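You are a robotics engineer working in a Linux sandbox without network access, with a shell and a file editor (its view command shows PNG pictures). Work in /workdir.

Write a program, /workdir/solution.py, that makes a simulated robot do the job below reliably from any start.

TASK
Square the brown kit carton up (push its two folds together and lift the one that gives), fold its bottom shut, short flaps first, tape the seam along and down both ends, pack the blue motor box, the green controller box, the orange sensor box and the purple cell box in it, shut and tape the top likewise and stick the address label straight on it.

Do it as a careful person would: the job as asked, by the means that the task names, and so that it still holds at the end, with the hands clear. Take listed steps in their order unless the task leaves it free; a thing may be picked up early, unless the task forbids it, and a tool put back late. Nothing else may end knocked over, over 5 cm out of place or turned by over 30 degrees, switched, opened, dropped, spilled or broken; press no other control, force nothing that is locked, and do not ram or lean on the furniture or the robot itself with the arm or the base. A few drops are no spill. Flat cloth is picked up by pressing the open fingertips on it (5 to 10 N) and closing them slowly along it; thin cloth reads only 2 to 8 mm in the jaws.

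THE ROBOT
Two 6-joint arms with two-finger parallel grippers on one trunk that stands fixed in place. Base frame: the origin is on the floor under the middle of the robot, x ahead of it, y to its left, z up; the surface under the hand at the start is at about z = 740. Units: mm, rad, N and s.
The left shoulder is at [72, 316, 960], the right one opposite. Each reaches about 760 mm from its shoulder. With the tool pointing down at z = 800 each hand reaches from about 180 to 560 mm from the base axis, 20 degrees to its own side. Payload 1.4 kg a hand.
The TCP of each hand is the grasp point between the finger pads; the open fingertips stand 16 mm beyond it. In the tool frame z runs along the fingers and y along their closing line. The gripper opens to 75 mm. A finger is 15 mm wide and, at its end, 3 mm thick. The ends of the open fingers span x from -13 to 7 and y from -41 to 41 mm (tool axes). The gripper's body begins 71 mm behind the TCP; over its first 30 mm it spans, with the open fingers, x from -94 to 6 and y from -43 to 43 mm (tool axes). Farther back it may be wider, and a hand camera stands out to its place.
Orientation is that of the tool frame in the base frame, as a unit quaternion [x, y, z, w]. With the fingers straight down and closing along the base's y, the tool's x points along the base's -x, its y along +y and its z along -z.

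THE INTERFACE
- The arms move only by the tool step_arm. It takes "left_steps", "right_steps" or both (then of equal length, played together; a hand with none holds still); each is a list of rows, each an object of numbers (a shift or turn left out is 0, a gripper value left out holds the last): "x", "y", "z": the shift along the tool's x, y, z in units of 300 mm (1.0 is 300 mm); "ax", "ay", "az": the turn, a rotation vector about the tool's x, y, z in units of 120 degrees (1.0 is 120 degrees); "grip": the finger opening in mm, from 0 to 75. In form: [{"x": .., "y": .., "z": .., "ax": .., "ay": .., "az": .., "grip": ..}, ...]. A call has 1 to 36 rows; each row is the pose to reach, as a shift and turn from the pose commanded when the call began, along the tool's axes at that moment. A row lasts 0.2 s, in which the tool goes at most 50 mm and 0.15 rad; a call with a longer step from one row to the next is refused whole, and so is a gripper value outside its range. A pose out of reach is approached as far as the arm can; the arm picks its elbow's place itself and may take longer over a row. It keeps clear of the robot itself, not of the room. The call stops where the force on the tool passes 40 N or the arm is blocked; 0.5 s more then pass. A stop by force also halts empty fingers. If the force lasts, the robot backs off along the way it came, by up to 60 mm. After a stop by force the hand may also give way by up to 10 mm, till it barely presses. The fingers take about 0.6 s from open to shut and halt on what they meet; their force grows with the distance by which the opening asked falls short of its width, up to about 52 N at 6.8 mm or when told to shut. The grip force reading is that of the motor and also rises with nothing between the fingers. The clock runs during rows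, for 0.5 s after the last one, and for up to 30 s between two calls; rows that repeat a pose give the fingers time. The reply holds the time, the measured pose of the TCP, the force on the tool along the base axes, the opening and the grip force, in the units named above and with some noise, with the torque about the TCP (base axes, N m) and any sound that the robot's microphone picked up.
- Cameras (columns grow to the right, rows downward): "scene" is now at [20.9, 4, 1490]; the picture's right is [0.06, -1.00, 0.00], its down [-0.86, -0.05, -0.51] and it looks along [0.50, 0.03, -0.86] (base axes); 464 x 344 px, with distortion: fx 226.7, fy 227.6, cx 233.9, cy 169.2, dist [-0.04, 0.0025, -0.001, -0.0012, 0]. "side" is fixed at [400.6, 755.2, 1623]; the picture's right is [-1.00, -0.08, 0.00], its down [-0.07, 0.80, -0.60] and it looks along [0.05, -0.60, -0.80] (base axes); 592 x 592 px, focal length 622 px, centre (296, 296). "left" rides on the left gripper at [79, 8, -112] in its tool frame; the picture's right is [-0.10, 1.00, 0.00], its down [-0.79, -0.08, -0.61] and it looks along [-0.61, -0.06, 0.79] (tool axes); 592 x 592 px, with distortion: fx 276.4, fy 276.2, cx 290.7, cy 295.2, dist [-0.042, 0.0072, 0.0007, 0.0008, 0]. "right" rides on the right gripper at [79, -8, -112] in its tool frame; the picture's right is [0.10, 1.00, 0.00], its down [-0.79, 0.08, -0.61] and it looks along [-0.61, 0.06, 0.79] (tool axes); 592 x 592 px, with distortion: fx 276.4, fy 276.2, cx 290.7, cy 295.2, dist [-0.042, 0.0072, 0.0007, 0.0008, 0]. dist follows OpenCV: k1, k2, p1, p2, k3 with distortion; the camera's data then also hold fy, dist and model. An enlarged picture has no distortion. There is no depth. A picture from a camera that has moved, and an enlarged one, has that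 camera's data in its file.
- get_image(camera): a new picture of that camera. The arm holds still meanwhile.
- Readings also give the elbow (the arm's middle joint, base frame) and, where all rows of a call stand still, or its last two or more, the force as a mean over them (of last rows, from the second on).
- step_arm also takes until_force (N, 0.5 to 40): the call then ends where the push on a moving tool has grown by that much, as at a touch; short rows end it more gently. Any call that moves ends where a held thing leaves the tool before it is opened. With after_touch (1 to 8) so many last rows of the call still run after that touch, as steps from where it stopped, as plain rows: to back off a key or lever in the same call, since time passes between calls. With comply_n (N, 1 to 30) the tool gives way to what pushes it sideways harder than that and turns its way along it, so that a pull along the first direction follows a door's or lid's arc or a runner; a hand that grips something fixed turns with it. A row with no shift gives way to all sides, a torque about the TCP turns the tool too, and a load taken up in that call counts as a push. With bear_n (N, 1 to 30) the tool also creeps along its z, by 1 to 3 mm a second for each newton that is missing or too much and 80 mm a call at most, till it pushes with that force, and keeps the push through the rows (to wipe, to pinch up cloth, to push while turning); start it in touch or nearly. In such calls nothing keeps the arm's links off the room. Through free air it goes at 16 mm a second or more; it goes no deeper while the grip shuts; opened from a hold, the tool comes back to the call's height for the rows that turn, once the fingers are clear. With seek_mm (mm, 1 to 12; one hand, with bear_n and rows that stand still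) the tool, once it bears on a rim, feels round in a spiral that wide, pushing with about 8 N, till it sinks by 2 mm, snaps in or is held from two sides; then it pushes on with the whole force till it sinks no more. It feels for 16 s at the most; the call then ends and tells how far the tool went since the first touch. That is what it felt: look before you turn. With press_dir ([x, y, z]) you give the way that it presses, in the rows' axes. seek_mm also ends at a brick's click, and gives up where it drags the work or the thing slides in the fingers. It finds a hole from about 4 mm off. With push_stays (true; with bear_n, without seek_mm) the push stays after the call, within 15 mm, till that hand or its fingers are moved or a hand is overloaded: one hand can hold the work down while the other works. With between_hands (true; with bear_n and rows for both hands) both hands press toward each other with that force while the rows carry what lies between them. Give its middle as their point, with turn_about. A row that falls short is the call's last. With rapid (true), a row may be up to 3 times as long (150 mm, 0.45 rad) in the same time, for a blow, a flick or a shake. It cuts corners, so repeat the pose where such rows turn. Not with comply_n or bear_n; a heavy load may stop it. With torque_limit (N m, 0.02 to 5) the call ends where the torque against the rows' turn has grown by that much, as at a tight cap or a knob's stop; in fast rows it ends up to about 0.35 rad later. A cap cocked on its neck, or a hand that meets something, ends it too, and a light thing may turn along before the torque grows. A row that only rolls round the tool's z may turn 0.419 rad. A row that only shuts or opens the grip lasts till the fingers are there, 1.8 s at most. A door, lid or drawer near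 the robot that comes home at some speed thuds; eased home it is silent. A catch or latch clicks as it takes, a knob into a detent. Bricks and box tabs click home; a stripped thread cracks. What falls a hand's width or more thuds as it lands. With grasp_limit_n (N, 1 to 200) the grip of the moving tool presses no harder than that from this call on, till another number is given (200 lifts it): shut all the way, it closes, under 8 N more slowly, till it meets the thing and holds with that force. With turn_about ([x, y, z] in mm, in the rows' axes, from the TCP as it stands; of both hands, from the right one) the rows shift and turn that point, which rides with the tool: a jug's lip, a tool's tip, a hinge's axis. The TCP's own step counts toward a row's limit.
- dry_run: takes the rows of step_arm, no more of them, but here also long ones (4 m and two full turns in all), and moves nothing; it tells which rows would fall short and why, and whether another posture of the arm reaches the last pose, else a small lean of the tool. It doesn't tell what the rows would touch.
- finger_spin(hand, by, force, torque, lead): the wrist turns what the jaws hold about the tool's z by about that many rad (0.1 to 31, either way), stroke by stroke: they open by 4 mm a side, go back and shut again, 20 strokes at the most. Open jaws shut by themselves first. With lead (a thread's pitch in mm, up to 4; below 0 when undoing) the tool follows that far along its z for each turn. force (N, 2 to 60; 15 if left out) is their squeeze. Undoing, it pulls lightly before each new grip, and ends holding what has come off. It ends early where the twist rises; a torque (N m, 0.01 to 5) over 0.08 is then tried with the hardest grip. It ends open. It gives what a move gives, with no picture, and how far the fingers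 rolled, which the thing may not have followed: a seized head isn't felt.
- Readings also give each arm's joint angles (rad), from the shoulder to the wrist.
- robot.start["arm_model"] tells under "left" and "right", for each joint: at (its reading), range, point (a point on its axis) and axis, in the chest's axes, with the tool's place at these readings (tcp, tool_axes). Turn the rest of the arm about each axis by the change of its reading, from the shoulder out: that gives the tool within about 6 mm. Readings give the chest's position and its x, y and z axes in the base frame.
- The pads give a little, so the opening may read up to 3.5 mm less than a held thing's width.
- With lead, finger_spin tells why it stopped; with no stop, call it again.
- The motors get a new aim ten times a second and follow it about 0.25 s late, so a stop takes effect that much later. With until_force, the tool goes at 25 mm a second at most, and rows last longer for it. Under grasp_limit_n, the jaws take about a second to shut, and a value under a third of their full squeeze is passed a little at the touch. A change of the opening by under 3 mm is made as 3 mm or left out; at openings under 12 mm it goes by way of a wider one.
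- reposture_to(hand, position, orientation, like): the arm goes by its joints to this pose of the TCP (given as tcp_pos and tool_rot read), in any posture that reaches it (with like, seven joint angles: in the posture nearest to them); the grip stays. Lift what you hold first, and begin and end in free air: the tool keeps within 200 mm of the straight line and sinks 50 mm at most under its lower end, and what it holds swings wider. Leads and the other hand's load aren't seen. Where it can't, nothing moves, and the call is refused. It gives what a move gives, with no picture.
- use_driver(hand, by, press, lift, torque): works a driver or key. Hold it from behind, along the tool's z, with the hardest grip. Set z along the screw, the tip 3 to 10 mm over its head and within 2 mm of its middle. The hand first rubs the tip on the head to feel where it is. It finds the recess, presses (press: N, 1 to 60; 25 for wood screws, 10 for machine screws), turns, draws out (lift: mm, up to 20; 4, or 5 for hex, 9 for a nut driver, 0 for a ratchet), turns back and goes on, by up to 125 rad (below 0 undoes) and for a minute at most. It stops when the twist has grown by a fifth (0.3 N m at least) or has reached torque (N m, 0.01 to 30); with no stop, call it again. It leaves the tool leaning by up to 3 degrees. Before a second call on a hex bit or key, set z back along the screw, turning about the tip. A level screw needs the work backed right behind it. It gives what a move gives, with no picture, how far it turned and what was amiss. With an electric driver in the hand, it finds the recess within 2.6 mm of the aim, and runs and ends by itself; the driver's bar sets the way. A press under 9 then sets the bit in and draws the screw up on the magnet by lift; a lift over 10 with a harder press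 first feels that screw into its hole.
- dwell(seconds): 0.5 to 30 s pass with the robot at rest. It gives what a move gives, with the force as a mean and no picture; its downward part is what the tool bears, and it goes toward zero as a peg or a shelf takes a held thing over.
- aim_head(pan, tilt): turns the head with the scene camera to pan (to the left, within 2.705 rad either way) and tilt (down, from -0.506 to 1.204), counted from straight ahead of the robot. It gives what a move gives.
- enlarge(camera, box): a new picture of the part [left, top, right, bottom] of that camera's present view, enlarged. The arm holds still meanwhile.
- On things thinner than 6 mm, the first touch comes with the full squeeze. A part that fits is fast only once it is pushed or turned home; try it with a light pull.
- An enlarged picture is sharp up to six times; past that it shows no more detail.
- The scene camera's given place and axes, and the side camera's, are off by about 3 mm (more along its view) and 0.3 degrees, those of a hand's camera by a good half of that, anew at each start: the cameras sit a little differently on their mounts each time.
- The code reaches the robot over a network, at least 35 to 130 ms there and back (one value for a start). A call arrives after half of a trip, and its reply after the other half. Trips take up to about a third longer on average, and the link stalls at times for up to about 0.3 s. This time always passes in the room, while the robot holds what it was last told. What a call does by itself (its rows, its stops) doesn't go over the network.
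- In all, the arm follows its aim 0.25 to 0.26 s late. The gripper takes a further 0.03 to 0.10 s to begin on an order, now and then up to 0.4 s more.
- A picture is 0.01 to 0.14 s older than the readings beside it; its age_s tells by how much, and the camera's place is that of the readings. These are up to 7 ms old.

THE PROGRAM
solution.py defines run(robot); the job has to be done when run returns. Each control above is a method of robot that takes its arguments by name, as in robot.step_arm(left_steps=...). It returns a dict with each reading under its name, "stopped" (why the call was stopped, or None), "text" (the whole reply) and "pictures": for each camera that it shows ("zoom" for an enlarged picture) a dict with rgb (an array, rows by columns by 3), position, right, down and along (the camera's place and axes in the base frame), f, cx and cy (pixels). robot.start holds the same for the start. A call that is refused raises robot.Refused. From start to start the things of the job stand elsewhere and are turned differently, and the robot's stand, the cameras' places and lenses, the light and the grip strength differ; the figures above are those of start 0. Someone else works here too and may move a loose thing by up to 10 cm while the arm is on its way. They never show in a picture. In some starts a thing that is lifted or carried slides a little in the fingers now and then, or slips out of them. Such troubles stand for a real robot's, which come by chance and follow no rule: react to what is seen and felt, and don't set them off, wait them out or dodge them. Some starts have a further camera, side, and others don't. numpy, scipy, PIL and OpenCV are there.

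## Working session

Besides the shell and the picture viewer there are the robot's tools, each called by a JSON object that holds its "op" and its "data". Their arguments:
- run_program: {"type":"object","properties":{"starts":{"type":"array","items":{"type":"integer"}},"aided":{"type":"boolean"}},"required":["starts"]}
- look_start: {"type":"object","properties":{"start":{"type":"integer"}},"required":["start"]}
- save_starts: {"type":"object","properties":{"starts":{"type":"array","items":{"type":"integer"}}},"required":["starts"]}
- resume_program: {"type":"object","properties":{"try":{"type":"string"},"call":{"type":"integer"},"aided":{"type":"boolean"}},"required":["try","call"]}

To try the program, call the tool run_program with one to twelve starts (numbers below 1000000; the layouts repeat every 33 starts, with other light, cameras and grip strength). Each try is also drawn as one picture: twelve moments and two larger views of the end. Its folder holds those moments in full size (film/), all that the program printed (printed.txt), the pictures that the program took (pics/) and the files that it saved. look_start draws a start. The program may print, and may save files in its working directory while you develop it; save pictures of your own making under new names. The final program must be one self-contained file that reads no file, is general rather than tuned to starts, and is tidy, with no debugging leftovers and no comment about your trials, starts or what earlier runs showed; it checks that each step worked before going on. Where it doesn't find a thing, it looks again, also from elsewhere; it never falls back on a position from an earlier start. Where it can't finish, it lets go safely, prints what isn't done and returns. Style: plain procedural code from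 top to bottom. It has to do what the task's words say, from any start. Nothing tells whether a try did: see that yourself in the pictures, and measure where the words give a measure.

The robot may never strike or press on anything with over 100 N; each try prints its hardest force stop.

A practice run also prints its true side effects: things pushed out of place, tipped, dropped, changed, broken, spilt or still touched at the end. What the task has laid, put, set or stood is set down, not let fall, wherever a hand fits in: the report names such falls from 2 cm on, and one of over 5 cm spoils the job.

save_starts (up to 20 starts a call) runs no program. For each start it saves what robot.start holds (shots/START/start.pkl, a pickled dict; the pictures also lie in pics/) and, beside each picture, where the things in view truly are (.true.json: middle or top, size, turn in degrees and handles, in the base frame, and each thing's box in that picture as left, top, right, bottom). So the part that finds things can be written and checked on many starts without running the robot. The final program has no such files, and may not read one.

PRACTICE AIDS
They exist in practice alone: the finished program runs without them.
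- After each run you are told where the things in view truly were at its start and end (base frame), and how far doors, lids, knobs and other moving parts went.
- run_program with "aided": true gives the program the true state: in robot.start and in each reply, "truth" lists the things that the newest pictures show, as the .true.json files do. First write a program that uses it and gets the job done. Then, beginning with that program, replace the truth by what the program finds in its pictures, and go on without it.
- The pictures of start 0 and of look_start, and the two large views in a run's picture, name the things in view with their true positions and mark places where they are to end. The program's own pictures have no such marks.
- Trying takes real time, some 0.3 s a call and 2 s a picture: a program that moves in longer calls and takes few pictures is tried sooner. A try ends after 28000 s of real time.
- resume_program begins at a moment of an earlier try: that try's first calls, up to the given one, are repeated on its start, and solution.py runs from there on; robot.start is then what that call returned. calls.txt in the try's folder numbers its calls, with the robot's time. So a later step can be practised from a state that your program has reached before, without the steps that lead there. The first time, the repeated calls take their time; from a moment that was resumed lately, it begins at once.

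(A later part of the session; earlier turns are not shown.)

{"op": "run_program", "data": {"starts": [277,279,280,283,285,287,288,289,290,293,294,295], "aided": true}}

```text
start 277: the program ran to its end; ended at 741 s after 496 calls; force stops 0; side effects: none; picture: runs/094_start277/film.png
truly, at the start (base frame, mm): brown kit carton middle [379.0, -16.0, 742.0], turned -90.0 degrees; blue motor box middle [437.0, 346.0, 762.0], turned -109.0 degrees; brown kit carton inside top [335.0, -16.0, 818.0], turned -90.0 degrees; green controller box middle [396.0, 254.0, 759.0], turned -116.0 degrees; orange sensor box middle [336.0, 386.0, 760.0], turned -118.0 degrees; purple cell box middle [297.0, 294.0, 759.0], turned -107.0 degrees; address label middle [429.0, -500.0, 815.0], turned -90.0 degrees; red tape gun middle [376.0, -345.0, 769.0], turned 0.0 degrees; label feeder middle [455.0, -500.0, 777.0], turned -90.0 degrees; brown kit carton right bottom flap middle [294.0, -201.0, 744.0], turned to -0.0 degrees (shut 90.0, open 0.0); brown kit carton left bottom flap middle [294.0, 19.0, 748.0], turned to 0.0 degrees (shut 90.0, open 0.0); brown kit carton right wall middle [379.0, -201.0, 744.0], turned to 2.0 degrees (shut 90.0, open 0.0); order board middle [364.0, 321.0, 744.0], turned -112.0 degrees; brown kit carton back bottom flap middle [290.0, -166.0, 751.0], turned to 0.0 degrees (shut 90.0, open 0.0); brown kit carton left wall middle [379.0, 19.0, 748.0], turned to 2.0 degrees (shut 90.0, open 0.0); brown kit carton front bottom flap middle [290.0, -16.0, 742.0], turned to 0.0 degrees (shut 90.0, open 0.0)
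truly, at the end (base frame, mm): brown kit carton middle [392.0, 102.0, 792.0], turned 30.0 degrees; blue motor box middle [387.0, 64.0, 760.0], turned 116.0 degrees; green controller box middle [415.0, 8.0, 758.0], turned 120.0 degrees; orange sensor box middle [458.0, 104.0, 759.0], turned 116.0 degrees; purple cell box middle [488.0, 48.0, 758.0], turned 120.0 degrees; address label middle [448.0, 8.0, 845.0], turned -61.0 degrees; label feeder middle [455.0, -500.0, 777.0], turned -90.0 degrees; red tape gun middle [379.0, -347.0, 769.0], turned 2.0 degrees; order board middle [364.0, 321.0, 744.0], turned -112.0 degrees
truly, parts that move: brown kit carton right bottom flap turns from 90 (shut) to 0 (open) degrees: -0 at the start, -0 to 154.9 on the way, 89.9 at the end; brown kit carton left bottom flap turns from 90 (shut) to 0 (open) degrees: 0 at the start, 0 to 157.4 on the way, 89.7 at the end; brown kit carton right wall turns from 90 (shut) to 0 (open) degrees: 2 at the start, 2 to 135 on the way, 87.5 at the end; brown kit carton back bottom flap turns from 90 (shut) to 0 (open) degrees: 0 at the start, 0 to 90.4 on the way, 90 at the end; brown kit carton left wall turns from 90 (shut) to 0 (open) degrees: 2 at the start, 2 to 135 on the way, 87.5 at the end; brown kit carton front bottom flap turns from 90 (shut) to 0 (open) degrees: 0 at the start, -0.6 to 90.5 on the way, 90 at the end; brown kit carton back wall turns from 90 (shut) to 0 (open) degrees: 178 at the start, 45 to 178 on the way, 92.5 at the end; brown kit carton back top flap turns from 90 (shut) to 0 (open) degrees: 0 at the start, -0.8 to 90.5 on the way, 90.4 at the end

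start 279: the program ran to its end; ended at 738 s after 490 calls; force stops 0; side effects: none; picture: runs/094_start279/film.png
truly, at the start (base frame, mm): brown kit carton middle [427.0, 20.0, 742.0], turned -64.0 degrees; blue motor box middle [473.0, 348.0, 762.0], turned -76.0 degrees; brown kit carton inside top [386.0, 1.0, 818.0], turned -64.0 degrees; green controller box middle [489.0, 250.0, 759.0], turned -83.0 degrees; orange sensor box middle [367.0, 328.0, 760.0], turned -85.0 degrees; purple cell box middle [384.0, 229.0, 759.0], turned -74.0 degrees; address label middle [502.0, -494.0, 815.0], turned -88.0 degrees; brown kit carton back bottom flap middle [412.0, -153.0, 751.0], turned to 0.0 degrees (shut 90.0, open 0.0); brown kit carton front bottom flap middle [347.0, -18.0, 742.0], turned to 0.0 degrees (shut 90.0, open 0.0); brown kit carton left bottom flap middle [335.0, 15.0, 748.0], turned to 0.0 degrees (shut 90.0, open 0.0); brown kit carton back wall middle [492.0, -115.0, 751.0], turned to 178.0 degrees (shut 90.0, open 0.0); brown kit carton left wall middle [411.0, 52.0, 748.0], turned to 2.0 degrees (shut 90.0, open 0.0); brown kit carton right wall middle [507.0, -147.0, 744.0], turned to 2.0 degrees (shut 90.0, open 0.0); brown kit carton back top flap middle [572.0, -76.0, 751.0], turned to 0.0 degrees (shut 90.0, open 0.0); brown kit carton front top flap middle [507.0, 59.0, 742.0], turned to 0.0 degrees (shut 90.0, open 0.0); brown kit carton left top flap middle [488.0, 89.0, 748.0], turned to 0.0 degrees (shut 90.0, open 0.0)
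truly, at the end (base frame, mm): brown kit carton middle [376.0, 80.0, 792.0], turned 27.0 degrees; blue motor box middle [367.0, 41.0, 760.0], turned 112.0 degrees; brown kit carton inside top [412.0, 12.0, 748.0], turned 27.0 degrees; green controller box middle [393.0, -13.0, 758.0], turned 118.0 degrees; orange sensor box middle [440.0, 78.0, 759.0], turned 116.0 degrees; purple cell box middle [468.0, 24.0, 758.0], turned 117.0 degrees; address label middle [427.0, -15.0, 845.0], turned -63.0 degrees; order board middle [425.0, 288.0, 744.0], turned -79.0 degrees; label feeder middle [528.0, -493.0, 777.0], turned -88.0 degrees; red tape gun middle [495.0, -343.0, 769.0], turned 4.0 degrees
truly, parts that move: brown kit carton back bottom flap turns from 90 (shut) to 0 (open) degrees: 0 at the start, 0 to 90.4 on the way, 90 at the end; brown kit carton front bottom flap turns from 90 (shut) to 0 (open) degrees: 0 at the start, -0.4 to 90.4 on the way, 90 at the end; brown kit carton left bottom flap turns from 90 (shut) to 0 (open) degrees: 0 at the start, 0 to 153.2 on the way, 89.7 at the end; brown kit carton back wall turns from 90 (shut) to 0 (open) degrees: 178 at the start, 45 to 178 on the way, 92.6 at the end; brown kit carton left wall turns from 90 (shut) to 0 (open) degrees: 2 at the start, 2 to 135 on the way, 87.4 at the end; brown kit carton right wall turns from 90 (shut) to 0 (open) degrees: 2 at the start, 2 to 135 on the way, 87.4 at the end; brown kit carton back top flap turns from 90 (shut) to 0 (open) degrees: 0 at the start, -0.8 to 90.4 on the way, 90.3 at the end; brown kit carton front top flap turns from 90 (shut) to 0 (open) degrees: 0 at the start, 0 to 90.4 on the way, 90.4 at the end

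start 280: the program ran to its end; ended at 777 s after 484 calls; force stops 0; side effects: none; picture: runs/094_start280/film.png
truly, at the start (base frame, mm): brown kit carton middle [478.0, 100.0, 742.0], turned -96.0 degrees; blue motor box middle [393.0, 402.0, 762.0], turned 33.0 degrees; brown kit carton inside top [434.0, 105.0, 818.0], turned -96.0 degrees; green controller box middle [482.0, 449.0, 759.0], turned 26.0 degrees; orange sensor box middle [447.0, 308.0, 760.0], turned 24.0 degrees; purple cell box middle [535.0, 356.0, 759.0], turned 35.0 degrees; address label middle [589.0, -398.0, 815.0], turned -107.0 degrees; brown kit carton back bottom flap middle [374.0, -39.0, 751.0], turned to 0.0 degrees (shut 90.0, open 0.0); order board middle [466.0, 377.0, 744.0], turned 30.0 degrees; brown kit carton left bottom flap middle [398.0, 144.0, 748.0], turned to 0.0 degrees (shut 90.0, open 0.0); brown kit carton back wall middle [462.0, -49.0, 751.0], turned to 178.0 degrees (shut 90.0, open 0.0); brown kit carton front bottom flap middle [390.0, 110.0, 742.0], turned to 0.0 degrees (shut 90.0, open 0.0); brown kit carton left wall middle [482.0, 135.0, 748.0], turned to 2.0 degrees (shut 90.0, open 0.0); brown kit carton back top flap middle [550.0, -59.0, 751.0], turned to 0.0 degrees (shut 90.0, open 0.0); brown kit carton left top flap middle [567.0, 126.0, 748.0], turned to 0.0 degrees (shut 90.0, open 0.0); brown kit carton front top flap middle [567.0, 90.0, 742.0], turned to 0.0 degrees (shut 90.0, open 0.0)
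truly, at the end (base frame, mm): brown kit carton middle [434.0, 120.0, 792.0], turned 28.0 degrees; blue motor box middle [424.0, 82.0, 760.0], turned -63.0 degrees; brown kit carton inside top [470.0, 52.0, 748.0], turned 28.0 degrees; green controller box middle [450.0, 26.0, 758.0], turned -66.0 degrees; orange sensor box middle [497.0, 119.0, 759.0], turned -65.0 degrees; purple cell box middle [526.0, 64.0, 758.0], turned -62.0 degrees; address label middle [486.0, 21.0, 845.0], turned -63.0 degrees; order board middle [466.0, 377.0, 744.0], turned 30.0 degrees
truly, parts that move: brown kit carton back bottom flap turns from 90 (shut) to 0 (open) degrees: 0 at the start, 0 to 90.5 on the way, 90 at the end; brown kit carton left bottom flap turns from 90 (shut) to 0 (open) degrees: 0 at the start, 0 to 154.8 on the way, 89.7 at the end; brown kit carton back wall turns from 90 (shut) to 0 (open) degrees: 178 at the start, 45 to 178 on the way, 92.6 at the end; brown kit carton front bottom flap turns from 90 (shut) to 0 (open) degrees: 0 at the start, 0 to 90.5 on the way, 90 at the end; brown kit carton left wall turns from 90 (shut) to 0 (open) degrees: 2 at the start, 2 to 135 on the way, 87.4 at the end; brown kit carton back top flap turns from 90 (shut) to 0 (open) degrees: 0 at the start, -0.3 to 90.4 on the way, 90.3 at the end; brown kit carton left top flap turns from 90 (shut) to 0 (open) degrees: 0 at the start, 0 to 154.5 on the way, 93.4 at the end; brown kit carton front top flap turns from 90 (shut) to 0 (open) degrees: 0 at the start, -2.4 to 90.4 on the way, 90.1 at the end

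start 283: the program ran to its end; ended at 805 s after 527 calls; force stops 0; side effects: none; picture: runs/094_start283/film.png
truly, at the start (base frame, mm): brown kit carton middle [529.0, 34.0, 742.0], turned -90.0 degrees; blue motor box middle [447.0, 220.0, 762.0], turned 120.0 degrees; brown kit carton inside top [485.0, 34.0, 818.0], turned -90.0 degrees; green controller box middle [404.0, 311.0, 759.0], turned 113.0 degrees; orange sensor box middle [543.0, 269.0, 760.0], turned 111.0 degrees; purple cell box middle [500.0, 359.0, 759.0], turned 122.0 degrees; address label middle [598.0, -442.0, 815.0], turned -109.0 degrees; order board middle [476.0, 291.0, 744.0], turned 117.0 degrees; brown kit carton back bottom flap middle [440.0, -116.0, 751.0], turned to 0.0 degrees (shut 90.0, open 0.0); brown kit carton left bottom flap middle [444.0, 69.0, 748.0], turned to 0.0 degrees (shut 90.0, open 0.0); brown kit carton right bottom flap middle [444.0, -151.0, 744.0], turned to -0.0 degrees (shut 90.0, open 0.0); brown kit carton front bottom flap middle [440.0, 34.0, 742.0], turned to 0.0 degrees (shut 90.0, open 0.0); brown kit carton left wall middle [529.0, 69.0, 748.0], turned to 2.0 degrees (shut 90.0, open 0.0); brown kit carton back wall middle [529.0, -116.0, 751.0], turned to 178.0 degrees (shut 90.0, open 0.0); brown kit carton left top flap middle [614.0, 69.0, 748.0], turned to 0.0 degrees (shut 90.0, open 0.0); red tape gun middle [516.0, -289.0, 769.0], turned -3.0 degrees
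truly, at the end (base frame, mm): brown kit carton middle [384.0, 83.0, 792.0], turned 27.0 degrees; blue motor box middle [372.0, 46.0, 760.0], turned -65.0 degrees; green controller box middle [387.0, -18.0, 758.0], turned -65.0 degrees; purple cell box middle [473.0, 24.0, 758.0], turned -63.0 degrees; address label middle [430.0, -20.0, 845.0], turned -66.0 degrees; order board middle [476.0, 291.0, 744.0], turned 117.0 degrees
truly, parts that move: brown kit carton back bottom flap turns from 90 (shut) to 0 (open) degrees: 0 at the start, 0 to 90.4 on the way, 90 at the end; brown kit carton left bottom flap turns from 90 (shut) to 0 (open) degrees: 0 at the start, 0 to 158.5 on the way, 89.7 at the end; brown kit carton right bottom flap turns from 90 (shut) to 0 (open) degrees: -0 at the start, -0 to 153.8 on the way, 89.7 at the end; brown kit carton front bottom flap turns from 90 (shut) to 0 (open) degrees: 0 at the start, -0.2 to 90.6 on the way, 90 at the end; brown kit carton left wall turns from 90 (shut) to 0 (open) degrees: 2 at the start, 2 to 135 on the way, 87.4 at the end; brown kit carton back wall turns from 90 (shut) to 0 (open) degrees: 178 at the start, 45 to 178 on the way, 92.6 at the end; brown kit carton left top flap turns from 90 (shut) to 0 (open) degrees: 0 at the start, 0 to 155.7 on the way, 94.3 at the end; brown kit carton back top flap turns from 90 (shut) to 0 (open) degrees: 0 at the start, 0 to 90.4 on the way, 90.4 at the end

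start 285: the program ran to its end; ended at 811 s after 498 calls; force stops 0; side effects: none; picture: runs/094_start285/film.png
truly, at the start (base frame, mm): brown kit carton middle [391.0, 0.0, 742.0], turned -95.0 degrees; blue motor box middle [391.0, 288.0, 762.0], turned -171.0 degrees; brown kit carton inside top [347.0, 4.0, 818.0], turned -95.0 degrees; green controller box middle [292.0, 280.0, 759.0], turned -178.0 degrees; orange sensor box middle [380.0, 395.0, 760.0], turned -180.0 degrees; purple cell box middle [280.0, 387.0, 759.0], turned -169.0 degrees; address label middle [428.0, -495.0, 815.0], turned -88.0 degrees; order board middle [336.0, 340.0, 744.0], turned -174.0 degrees; label feeder middle [454.0, -494.0, 777.0], turned -88.0 degrees; red tape gun middle [437.0, -341.0, 769.0], turned -1.0 degrees; brown kit carton left bottom flap middle [310.0, 43.0, 748.0], turned to 0.0 degrees (shut 90.0, open 0.0); brown kit carton left wall middle [394.0, 35.0, 748.0], turned to 2.0 degrees (shut 90.0, open 0.0); brown kit carton front bottom flap middle [303.0, 8.0, 742.0], turned to 0.0 degrees (shut 90.0, open 0.0); brown kit carton right bottom flap middle [290.0, -176.0, 744.0], turned to -0.0 degrees (shut 90.0, open 0.0); brown kit carton right wall middle [374.0, -184.0, 744.0], turned to 2.0 degrees (shut 90.0, open 0.0); brown kit carton left top flap middle [479.0, 27.0, 748.0], turned to 0.0 degrees (shut 90.0, open 0.0)
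truly, at the end (base frame, mm): brown kit carton middle [359.0, 80.0, 792.0], turned 29.0 degrees; blue motor box middle [352.0, 43.0, 760.0], turned 119.0 degrees; green controller box middle [373.0, -17.0, 758.0], turned -62.0 degrees; orange sensor box middle [423.0, 77.0, 759.0], turned 117.0 degrees; purple cell box middle [457.0, 28.0, 758.0], turned 120.0 degrees; address label middle [415.0, -13.0, 845.0], turned -62.0 degrees; order board middle [335.0, 340.0, 744.0], turned -174.0 degrees; label feeder middle [454.0, -494.0, 777.0], turned -88.0 degrees; red tape gun middle [437.0, -341.0, 769.0], turned 0.0 degrees
truly, parts that move: brown kit carton left bottom flap turns from 90 (shut) to 0 (open) degrees: 0 at the start, 0 to 156.8 on the way, 89.7 at the end; brown kit carton left wall turns from 90 (shut) to 0 (open) degrees: 2 at the start, 2 to 135 on the way, 87.4 at the end; brown kit carton front bottom flap turns from 90 (shut) to 0 (open) degrees: 0 at the start, -1 to 90.6 on the way, 90 at the end; brown kit carton right bottom flap turns from 90 (shut) to 0 (open) degrees: -0 at the start, -0 to 159.1 on the way, 89.7 at the end; brown kit carton right wall turns from 90 (shut) to 0 (open) degrees: 2 at the start, 2 to 135 on the way, 87.4 at the end; brown kit carton left top flap turns from 90 (shut) to 0 (open) degrees: 0 at the start, 0 to 154 on the way, 93.2 at the end; brown kit carton back bottom flap turns from 90 (shut) to 0 (open) degrees: 0 at the start, -1.2 to 90.5 on the way, 90 at the end; brown kit carton right top flap turns from 90 (shut) to 0 (open) degrees: -0 at the start, -0 to 152.2 on the way, 92.3 at the end

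start 287: the program ran to its end; ended at 636 s after 396 calls; force stops 0; side effects: none; picture: runs/094_start287/film.png
truly, at the start (base frame, mm): brown kit carton middle [397.0, -29.0, 742.0], turned -89.0 degrees; blue motor box middle [378.0, 352.0, 762.0], turned -16.0 degrees; brown kit carton inside top [352.0, -30.0, 818.0], turned -89.0 degrees; green controller box middle [471.0, 316.0, 759.0], turned -23.0 degrees; orange sensor box middle [342.0, 250.0, 760.0], turned -25.0 degrees; purple cell box middle [436.0, 215.0, 759.0], turned -14.0 degrees; address label middle [515.0, -541.0, 815.0], turned -90.0 degrees; brown kit carton back bottom flap middle [312.0, -181.0, 751.0], turned to 0.0 degrees (shut 90.0, open 0.0); brown kit carton front bottom flap middle [308.0, -31.0, 742.0], turned to 0.0 degrees (shut 90.0, open 0.0); brown kit carton back wall middle [401.0, -179.0, 751.0], turned to 178.0 degrees (shut 90.0, open 0.0); brown kit carton left bottom flap middle [311.0, 4.0, 748.0], turned to 0.0 degrees (shut 90.0, open 0.0); brown kit carton left wall middle [396.0, 6.0, 748.0], turned to 2.0 degrees (shut 90.0, open 0.0); brown kit carton back top flap middle [489.0, -177.0, 751.0], turned to 0.0 degrees (shut 90.0, open 0.0); brown kit carton front top flap middle [486.0, -27.0, 742.0], turned to 0.0 degrees (shut 90.0, open 0.0); brown kit carton left top flap middle [481.0, 8.0, 748.0], turned to 0.0 degrees (shut 90.0, open 0.0); red tape gun middle [412.0, -388.0, 769.0], turned -4.0 degrees
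truly, at the end (base frame, mm): brown kit carton middle [364.0, -47.0, 866.0], turned -26.0 degrees; blue motor box middle [378.0, 352.0, 762.0], turned -16.0 degrees; brown kit carton inside top [397.0, 22.0, 911.0], turned -26.0 degrees; green controller box middle [471.0, 316.0, 759.0], turned -23.0 degrees; orange sensor box middle [342.0, 250.0, 760.0], turned -25.0 degrees; purple cell box middle [436.0, 215.0, 759.0], turned -14.0 degrees; address label middle [515.0, -541.0, 815.0], turned -90.0 degrees; red tape gun middle [268.0, -619.0, 769.0], turned 49.0 degrees; order board middle [406.0, 281.0, 744.0], turned -19.0 degrees; label feeder middle [541.0, -541.0, 777.0], turned -90.0 degrees
truly, parts that move: brown kit carton back bottom flap turns from 90 (shut) to 0 (open) degrees: 0 at the start, 0 to 90.4 on the way, 49.9 at the end; brown kit carton front bottom flap turns from 90 (shut) to 0 (open) degrees: 0 at the start, 0 to 90.6 on the way, 53.4 at the end; brown kit carton back wall turns from 90 (shut) to 0 (open) degrees: 178 at the start, 45 to 178 on the way, 92.6 at the end; brown kit carton left bottom flap turns from 90 (shut) to 0 (open) degrees: 0 at the start, 0 to 160.8 on the way, 97.4 at the end; brown kit carton left wall turns from 90 (shut) to 0 (open) degrees: 2 at the start, 2 to 135 on the way, 87.4 at the end; brown kit carton back top flap turns from 90 (shut) to 0 (open) degrees: 0 at the start, 0 to 2 on the way, 1.1 at the end; brown kit carton front top flap turns from 90 (shut) to 0 (open) degrees: 0 at the start, -0.8 to 1.1 on the way, 0.4 at the end; brown kit carton left top flap turns from 90 (shut) to 0 (open) degrees: 0 at the start, 0 to 0.6 on the way, 0.6 at the end

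start 288: the program ran to its end; ended at 1057 s after 634 calls; force stops 0; side effects: none; picture: runs/094_start288/film.png
truly, at the start (base frame, mm): brown kit carton middle [530.0, 134.0, 742.0], turned -87.0 degrees; blue motor box middle [413.0, 434.0, 762.0], turned 23.0 degrees; brown kit carton inside top [485.0, 132.0, 818.0], turned -87.0 degrees; green controller box middle [508.0, 465.0, 759.0], turned 16.0 degrees; orange sensor box middle [450.0, 332.0, 760.0], turned 14.0 degrees; purple cell box middle [544.0, 364.0, 759.0], turned 25.0 degrees; address label middle [581.0, -399.0, 815.0], turned -102.0 degrees; brown kit carton back bottom flap middle [448.0, -20.0, 751.0], turned to 0.0 degrees (shut 90.0, open 0.0); brown kit carton right bottom flap middle [453.0, -55.0, 744.0], turned to -0.0 degrees (shut 90.0, open 0.0); brown kit carton front bottom flap middle [441.0, 130.0, 742.0], turned to 0.0 degrees (shut 90.0, open 0.0); brown kit carton left bottom flap middle [443.0, 165.0, 748.0], turned to 0.0 degrees (shut 90.0, open 0.0); brown kit carton back wall middle [537.0, -16.0, 751.0], turned to 178.0 degrees (shut 90.0, open 0.0); brown kit carton left wall middle [528.0, 169.0, 748.0], turned to 2.0 degrees (shut 90.0, open 0.0); order board middle [480.0, 396.0, 744.0], turned 20.0 degrees; brown kit carton back top flap middle [625.0, -11.0, 751.0], turned to 0.0 degrees (shut 90.0, open 0.0); red tape gun middle [533.0, -240.0, 769.0], turned -3.0 degrees
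truly, at the end (base frame, mm): brown kit carton middle [462.0, 89.0, 792.0], turned -24.0 degrees; blue motor box middle [421.0, 65.0, 760.0], turned -115.0 degrees; brown kit carton inside top [431.0, 19.0, 748.0], turned -24.0 degrees; green controller box middle [420.0, 1.0, 758.0], turned -113.0 degrees; orange sensor box middle [501.0, 42.0, 759.0], turned -120.0 degrees; purple cell box middle [485.0, -19.0, 770.0], turned -113.0 degrees; address label middle [581.0, -399.0, 815.0], turned -102.0 degrees; red tape gun middle [379.0, -478.0, 769.0], turned 72.0 degrees; order board middle [480.0, 396.0, 744.0], turned 20.0 degrees
truly, parts that move: brown kit carton back bottom flap turns from 90 (shut) to 0 (open) degrees: 0 at the start, 0 to 90.4 on the way, 90 at the end; brown kit carton right bottom flap turns from 90 (shut) to 0 (open) degrees: -0 at the start, -0 to 154.1 on the way, 89.7 at the end; brown kit carton front bottom flap turns from 90 (shut) to 0 (open) degrees: 0 at the start, 0 to 90.5 on the way, 90 at the end; brown kit carton left bottom flap turns from 90 (shut) to 0 (open) degrees: 0 at the start, 0 to 154.6 on the way, 89.7 at the end; brown kit carton back wall turns from 90 (shut) to 0 (open) degrees: 178 at the start, 45 to 178 on the way, 90.8 at the end; brown kit carton left wall turns from 90 (shut) to 0 (open) degrees: 2 at the start, 2 to 135 on the way, 89.2 at the end; brown kit carton back top flap turns from 90 (shut) to 0 (open) degrees: 0 at the start, -1.5 to 16.2 on the way, 4.3 at the end; brown kit carton left top flap turns from 90 (shut) to 0 (open) degrees: 0 at the start, 0 to 162.9 on the way, 98.9 at the end

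start 289: the program ran to its end; ended at 785 s after 502 calls; force stops 0; side effects: none; picture: runs/094_start289/film.png
truly, at the start (base frame, mm): brown kit carton middle [423.0, 50.0, 742.0], turned -84.0 degrees; blue motor box middle [376.0, 460.0, 762.0], turned -21.0 degrees; brown kit carton inside top [379.0, 45.0, 818.0], turned -84.0 degrees; green controller box middle [467.0, 417.0, 759.0], turned -28.0 degrees; orange sensor box middle [333.0, 361.0, 760.0], turned -30.0 degrees; purple cell box middle [424.0, 319.0, 759.0], turned -19.0 degrees; address label middle [501.0, -439.0, 815.0], turned -94.0 degrees; red tape gun middle [431.0, -292.0, 769.0], turned -2.0 degrees; label feeder middle [527.0, -441.0, 777.0], turned -94.0 degrees; brown kit carton right bottom flap middle [359.0, -143.0, 744.0], turned to -0.0 degrees (shut 90.0, open 0.0); order board middle [399.0, 387.0, 744.0], turned -24.0 degrees; brown kit carton back bottom flap middle [351.0, -108.0, 751.0], turned to 0.0 degrees (shut 90.0, open 0.0); brown kit carton right wall middle [444.0, -134.0, 744.0], turned to 2.0 degrees (shut 90.0, open 0.0); brown kit carton back wall middle [440.0, -98.0, 751.0], turned to 178.0 degrees (shut 90.0, open 0.0); brown kit carton back top flap middle [528.0, -88.0, 751.0], turned to 0.0 degrees (shut 90.0, open 0.0)
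truly, at the end (base frame, mm): brown kit carton middle [386.0, 87.0, 792.0], turned 29.0 degrees; blue motor box middle [375.0, 49.0, 760.0], turned 117.0 degrees; green controller box middle [396.0, -15.0, 758.0], turned 116.0 degrees; orange sensor box middle [447.0, 79.0, 759.0], turned 118.0 degrees; purple cell box middle [479.0, 31.0, 758.0], turned -62.0 degrees; address label middle [438.0, -12.0, 845.0], turned -63.0 degrees; order board middle [399.0, 387.0, 744.0], turned -24.0 degrees; label feeder middle [527.0, -441.0, 777.0], turned -94.0 degrees; red tape gun middle [428.0, -290.0, 769.0], turned 1.0 degrees
truly, parts that move: brown kit carton right bottom flap turns from 90 (shut) to 0 (open) degrees: -0 at the start, -0 to 160.6 on the way, 89.7 at the end; brown kit carton back bottom flap turns from 90 (shut) to 0 (open) degrees: 0 at the start, 0 to 90.5 on the way, 90 at the end; brown kit carton right wall turns from 90 (shut) to 0 (open) degrees: 2 at the start, 2 to 135 on the way, 87.4 at the end; brown kit carton back wall turns from 90 (shut) to 0 (open) degrees: 178 at the start, 45 to 178 on the way, 92.6 at the end; brown kit carton back top flap turns from 90 (shut) to 0 (open) degrees: 0 at the start, -0.3 to 90.4 on the way, 90.3 at the end; brown kit carton left wall turns from 90 (shut) to 0 (open) degrees: 2 at the start, 2 to 135 on the way, 87.4 at the end; brown kit carton left top flap turns from 90 (shut) to 0 (open) degrees: 0 at the start, 0 to 155.8 on the way, 94.3 at the end; brown kit carton left bottom flap turns from 90 (shut) to 0 (open) degrees: 0 at the start, 0 to 155.9 on the way, 89.7 at the end

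start 290: the program ran to its end; ended at 742 s after 477 calls; force stops 0; side effects: none; picture: runs/094_start290/film.png
truly, at the start (base frame, mm): brown kit carton middle [408.0, 129.0, 742.0], turned -77.0 degrees; blue motor box middle [463.0, 430.0, 762.0], turned -140.0 degrees; brown kit carton inside top [365.0, 119.0, 818.0], turned -77.0 degrees; green controller box middle [381.0, 373.0, 759.0], turned -147.0 degrees; orange sensor box middle [398.0, 517.0, 760.0], turned -149.0 degrees; purple cell box middle [317.0, 459.0, 759.0], turned -138.0 degrees; address label middle [443.0, -456.0, 815.0], turned -96.0 degrees; brown kit carton back bottom flap middle [356.0, -37.0, 751.0], turned to 0.0 degrees (shut 90.0, open 0.0); brown kit carton front bottom flap middle [322.0, 109.0, 742.0], turned to 0.1 degrees (shut 90.0, open 0.0); brown kit carton left bottom flap middle [317.0, 144.0, 748.0], turned to 0.0 degrees (shut 90.0, open 0.0); brown kit carton back wall middle [443.0, -16.0, 751.0], turned to 178.0 degrees (shut 90.0, open 0.0); brown kit carton left wall middle [400.0, 164.0, 748.0], turned to 2.0 degrees (shut 90.0, open 0.0); order board middle [388.0, 447.0, 744.0], turned -143.0 degrees; brown kit carton back top flap middle [529.0, 4.0, 751.0], turned to -0.2 degrees (shut 90.0, open 0.0); brown kit carton front top flap middle [495.0, 150.0, 742.0], turned to 0.0 degrees (shut 90.0, open 0.0); brown kit carton left top flap middle [483.0, 183.0, 748.0], turned to 0.0 degrees (shut 90.0, open 0.0)
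truly, at the end (base frame, mm): brown kit carton middle [375.0, 82.0, 792.0], turned 30.0 degrees; blue motor box middle [370.0, 48.0, 760.0], turned 120.0 degrees; brown kit carton inside top [414.0, 16.0, 748.0], turned 30.0 degrees; green controller box middle [390.0, -16.0, 758.0], turned 119.0 degrees; orange sensor box middle [437.0, 84.0, 759.0], turned -65.0 degrees; purple cell box middle [469.0, 32.0, 758.0], turned 121.0 degrees; address label middle [435.0, -5.0, 845.0], turned -60.0 degrees; order board middle [388.0, 447.0, 744.0], turned -143.0 degrees; label feeder middle [469.0, -459.0, 777.0], turned -96.0 degrees; red tape gun middle [470.0, -261.0, 769.0], turned 6.0 degrees
truly, parts that move: brown kit carton back bottom flap turns from 90 (shut) to 0 (open) degrees: 0 at the start, 0 to 90.4 on the way, 90 at the end; brown kit carton front bottom flap turns from 90 (shut) to 0 (open) degrees: 0.1 at the start, -1 to 90.4 on the way, 90 at the end; brown kit carton left bottom flap turns from 90 (shut) to 0 (open) degrees: 0 at the start, 0 to 150.6 on the way, 89.7 at the end; brown kit carton back wall turns from 90 (shut) to 0 (open) degrees: 178 at the start, 46.7 to 178 on the way, 92.6 at the end; brown kit carton left wall turns from 90 (shut) to 0 (open) degrees: 2 at the start, 2 to 133.3 on the way, 87.4 at the end; brown kit carton back top flap turns from 90 (shut) to 0 (open) degrees: -0.2 at the start, -1.2 to 90.4 on the way, 90.4 at the end; brown kit carton front top flap turns from 90 (shut) to 0 (open) degrees: 0 at the start, 0 to 90.4 on the way, 90.3 at the end; brown kit carton left top flap turns from 90 (shut) to 0 (open) degrees: 0 at the start, 0 to 155.8 on the way, 94.4 at the end

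start 293: the program ran to its end; ended at 333 s after 229 calls; force stops 0; side effects: none; picture: runs/094_start293/film.png
truly, at the start (base frame, mm): brown kit carton middle [476.0, 46.0, 742.0], turned -80.0 degrees; blue motor box middle [387.0, 388.0, 762.0], turned 89.0 degrees; brown kit carton inside top [432.0, 38.0, 818.0], turned -80.0 degrees; green controller box middle [397.0, 487.0, 759.0], turned 82.0 degrees; orange sensor box middle [494.0, 380.0, 760.0], turned 80.0 degrees; purple cell box middle [504.0, 479.0, 759.0], turned 91.0 degrees; address label middle [540.0, -463.0, 815.0], turned -76.0 degrees; brown kit carton front bottom flap middle [388.0, 30.0, 742.0], turned to 0.0 degrees (shut 90.0, open 0.0); brown kit carton left bottom flap middle [386.0, 65.0, 748.0], turned to 0.0 degrees (shut 90.0, open 0.0); brown kit carton back bottom flap middle [415.0, -118.0, 751.0], turned to 0.0 degrees (shut 90.0, open 0.0); order board middle [448.0, 433.0, 744.0], turned 86.0 degrees; brown kit carton left wall middle [469.0, 80.0, 748.0], turned to 2.0 degrees (shut 90.0, open 0.0); brown kit carton back wall middle [503.0, -102.0, 751.0], turned to 178.0 degrees (shut 90.0, open 0.0); brown kit carton left top flap middle [553.0, 96.0, 748.0], turned to 0.0 degrees (shut 90.0, open 0.0); brown kit carton front top flap middle [563.0, 62.0, 742.0], turned to 0.0 degrees (shut 90.0, open 0.0); brown kit carton back top flap middle [590.0, -86.0, 751.0], turned to 0.0 degrees (shut 90.0, open 0.0)
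truly, at the end (base frame, mm): brown kit carton middle [430.0, 205.0, 895.0], turned -6.0 degrees; blue motor box middle [387.0, 388.0, 762.0], turned 89.0 degrees; green controller box middle [397.0, 487.0, 759.0], turned 82.0 degrees; orange sensor box middle [494.0, 380.0, 760.0], turned 80.0 degrees; purple cell box middle [504.0, 479.0, 759.0], turned 91.0 degrees; address label middle [540.0, -463.0, 815.0], turned -76.0 degrees; red tape gun middle [386.0, -478.0, 769.0], turned 73.0 degrees; brown kit carton left bottom flap middle [364.0, 257.0, 820.0], turned to 92.3 degrees (shut 90.0, open 0.0); brown kit carton front bottom flap middle [437.0, 279.0, 865.0], turned to 51.7 degrees (shut 90.0, open 0.0); brown kit carton left wall middle [322.0, 216.0, 818.0], turned to 87.4 degrees (shut 90.0, open 0.0); order board middle [448.0, 433.0, 744.0], turned 86.0 degrees; brown kit carton back bottom flap middle [444.0, 280.0, 770.0], turned to 48.8 degrees (shut 90.0, open 0.0); brown kit carton left top flap middle [314.0, 132.0, 818.0], turned to 0.3 degrees (shut 90.0, open 0.0); label feeder middle [565.0, -456.0, 777.0], turned -76.0 degrees
truly, parts that move: brown kit carton front bottom flap turns from 90 (shut) to 0 (open) degrees: 0 at the start, 0 to 90.6 on the way, 51.7 at the end; brown kit carton left bottom flap turns from 90 (shut) to 0 (open) degrees: 0 at the start, 0 to 155.1 on the way, 92.3 at the end; brown kit carton back bottom flap turns from 90 (shut) to 0 (open) degrees: 0 at the start, 0 to 90.4 on the way, 48.8 at the end; brown kit carton left wall turns from 90 (shut) to 0 (open) degrees: 2 at the start, 2 to 135 on the way, 87.4 at the end; brown kit carton back wall turns from 90 (shut) to 0 (open) degrees: 178 at the start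, 45 to 178 on the way, 92.6 at the end; brown kit carton left top flap turns from 90 (shut) to 0 (open) degrees: 0 at the start, 0 to 0.3 on the way, 0.3 at the end; brown kit carton front top flap turns from 90 (shut) to 0 (open) degrees: 0 at the start, -2.7 to 1.1 on the way, -0.1 at the end; brown kit carton back top flap turns from 90 (shut) to 0 (open) degrees: 0 at the start, 0 to 1.1 on the way, 1.1 at the end

start 294: the program ran to its end; ended at 706 s after 463 calls; force stops 0; side effects: none; picture: runs/094_start294/film.png
truly, at the start (base frame, mm): brown kit carton middle [429.0, 34.0, 742.0], turned -90.0 degrees; blue motor box middle [401.0, 428.0, 762.0], turned -66.0 degrees; brown kit carton inside top [385.0, 34.0, 818.0], turned -90.0 degrees; green controller box middle [433.0, 334.0, 759.0], turned -73.0 degrees; orange sensor box middle [300.0, 390.0, 760.0], turned -75.0 degrees; purple cell box middle [333.0, 296.0, 759.0], turned -64.0 degrees; address label middle [479.0, -450.0, 815.0], turned -90.0 degrees; order board middle [364.0, 361.0, 744.0], turned -69.0 degrees; red tape gun middle [426.0, -295.0, 769.0], turned 0.0 degrees; label feeder middle [505.0, -450.0, 777.0], turned -90.0 degrees; brown kit carton left bottom flap middle [344.0, 69.0, 748.0], turned to 0.0 degrees (shut 90.0, open 0.0); brown kit carton left wall middle [429.0, 69.0, 748.0], turned to 2.0 degrees (shut 90.0, open 0.0); brown kit carton front bottom flap middle [340.0, 34.0, 742.0], turned to 0.0 degrees (shut 90.0, open 0.0); brown kit carton right bottom flap middle [344.0, -151.0, 744.0], turned to -0.0 degrees (shut 90.0, open 0.0); brown kit carton left top flap middle [514.0, 69.0, 748.0], turned to 0.0 degrees (shut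 90.0, open 0.0); brown kit carton right wall middle [429.0, -151.0, 744.0], turned to 2.0 degrees (shut 90.0, open 0.0)
truly, at the end (base frame, mm): brown kit carton middle [367.0, 82.0, 792.0], turned 27.0 degrees; blue motor box middle [358.0, 46.0, 760.0], turned 117.0 degrees; green controller box middle [383.0, -14.0, 758.0], turned 114.0 degrees; orange sensor box middle [431.0, 82.0, 759.0], turned 112.0 degrees; purple cell box middle [459.0, 25.0, 758.0], turned 118.0 degrees; address label middle [420.0, -11.0, 845.0], turned -64.0 degrees; order board middle [364.0, 361.0, 744.0], turned -69.0 degrees; label feeder middle [505.0, -450.0, 777.0], turned -90.0 degrees; red tape gun middle [429.0, -295.0, 769.0], turned 0.0 degrees
truly, parts that move: brown kit carton left bottom flap turns from 90 (shut) to 0 (open) degrees: 0 at the start, 0 to 156.1 on the way, 89.7 at the end; brown kit carton left wall turns from 90 (shut) to 0 (open) degrees: 2 at the start, 2 to 135 on the way, 87.4 at the end; brown kit carton front bottom flap turns from 90 (shut) to 0 (open) degrees: 0 at the start, -0.3 to 90.5 on the way, 90 at the end; brown kit carton right bottom flap turns from 90 (shut) to 0 (open) degrees: -0 at the start, -0 to 153.8 on the way, 89.7 at the end; brown kit carton left top flap turns from 90 (shut) to 0 (open) degrees: 0 at the start, 0 to 155.7 on the way, 94.2 at the end; brown kit carton right wall turns from 90 (shut) to 0 (open) degrees: 2 at the start, 2 to 135 on the way, 87.4 at the end; brown kit carton back wall turns from 90 (shut) to 0 (open) degrees: 178 at the start, 45 to 178 on the way, 92.6 at the end; brown kit carton back top flap turns from 90 (shut) to 0 (open) degrees: 0 at the start, -0.4 to 90.4 on the way, 90.3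 at the end

start 295: the program ran to its end; ended at 761 s after 480 calls; force stops 0; side effects: none; picture: runs/094_start295/film.png
truly, at the start (base frame, mm): brown kit carton middle [479.0, 84.0, 742.0], turned -90.0 degrees; blue motor box middle [546.0, 269.0, 762.0], turned 179.0 degrees; brown kit carton inside top [435.0, 84.0, 818.0], turned -90.0 degrees; green controller box middle [446.0, 279.0, 759.0], turned 172.0 degrees; orange sensor box middle [553.0, 376.0, 760.0], turned 170.0 degrees; purple cell box middle [454.0, 385.0, 759.0], turned -179.0 degrees; address label middle [529.0, -400.0, 815.0], turned -90.0 degrees; brown kit carton back bottom flap middle [390.0, -66.0, 751.0], turned to 0.0 degrees (shut 90.0, open 0.0); brown kit carton front bottom flap middle [390.0, 84.0, 742.0], turned to 0.0 degrees (shut 90.0, open 0.0); brown kit carton left bottom flap middle [394.0, 119.0, 748.0], turned to 0.0 degrees (shut 90.0, open 0.0); brown kit carton back wall middle [479.0, -66.0, 751.0], turned to 178.0 degrees (shut 90.0, open 0.0); brown kit carton left wall middle [479.0, 119.0, 748.0], turned to 2.0 degrees (shut 90.0, open 0.0); order board middle [500.0, 330.0, 744.0], turned 176.0 degrees; red tape gun middle [476.0, -245.0, 769.0], turned 0.0 degrees; brown kit carton back top flap middle [568.0, -66.0, 751.0], turned to 0.0 degrees (shut 90.0, open 0.0); brown kit carton left top flap middle [564.0, 119.0, 748.0], turned to 0.0 degrees (shut 90.0, open 0.0)
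truly, at the end (base frame, mm): brown kit carton middle [402.0, 95.0, 792.0], turned 23.0 degrees; blue motor box middle [389.0, 58.0, 760.0], turned 112.0 degrees; brown kit carton inside top [433.0, 25.0, 748.0], turned 23.0 degrees; green controller box middle [402.0, -6.0, 758.0], turned 111.0 degrees; orange sensor box middle [467.0, 81.0, 759.0], turned 109.0 degrees; purple cell box middle [489.0, 28.0, 758.0], turned 112.0 degrees; address label middle [450.0, -5.0, 845.0], turned -69.0 degrees; order board middle [500.0, 330.0, 744.0], turned 176.0 degrees; label feeder middle [555.0, -400.0, 777.0], turned -90.0 degrees
truly, parts that move: brown kit carton back bottom flap turns from 90 (shut) to 0 (open) degrees: 0 at the start, -2.5 to 90.5 on the way, 90 at the end; brown kit carton front bottom flap turns from 90 (shut) to 0 (open) degrees: 0 at the start, -2.4 to 90.6 on the way, 90 at the end; brown kit carton left bottom flap turns from 90 (shut) to 0 (open) degrees: 0 at the start, 0 to 159.7 on the way, 89.7 at the end; brown kit carton back wall turns from 90 (shut) to 0 (open) degrees: 178 at the start, 45 to 178 on the way, 92.6 at the end; brown kit carton left wall turns from 90 (shut) to 0 (open) degrees: 2 at the start, 2 to 135 on the way, 87.4 at the end; brown kit carton back top flap turns from 90 (shut) to 0 (open) degrees: 0 at the start, -0.6 to 90.4 on the way, 90.3 at the end; brown kit carton left top flap turns from 90 (shut) to 0 (open) degrees: 0 at the start, 0 to 151.2 on the way, 90.9 at the end; brown kit carton front top flap turns from 90 (shut) to 0 (open) degrees: 0 at the start, -0.4 to 90.3 on the way, 90.1 at the end
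```

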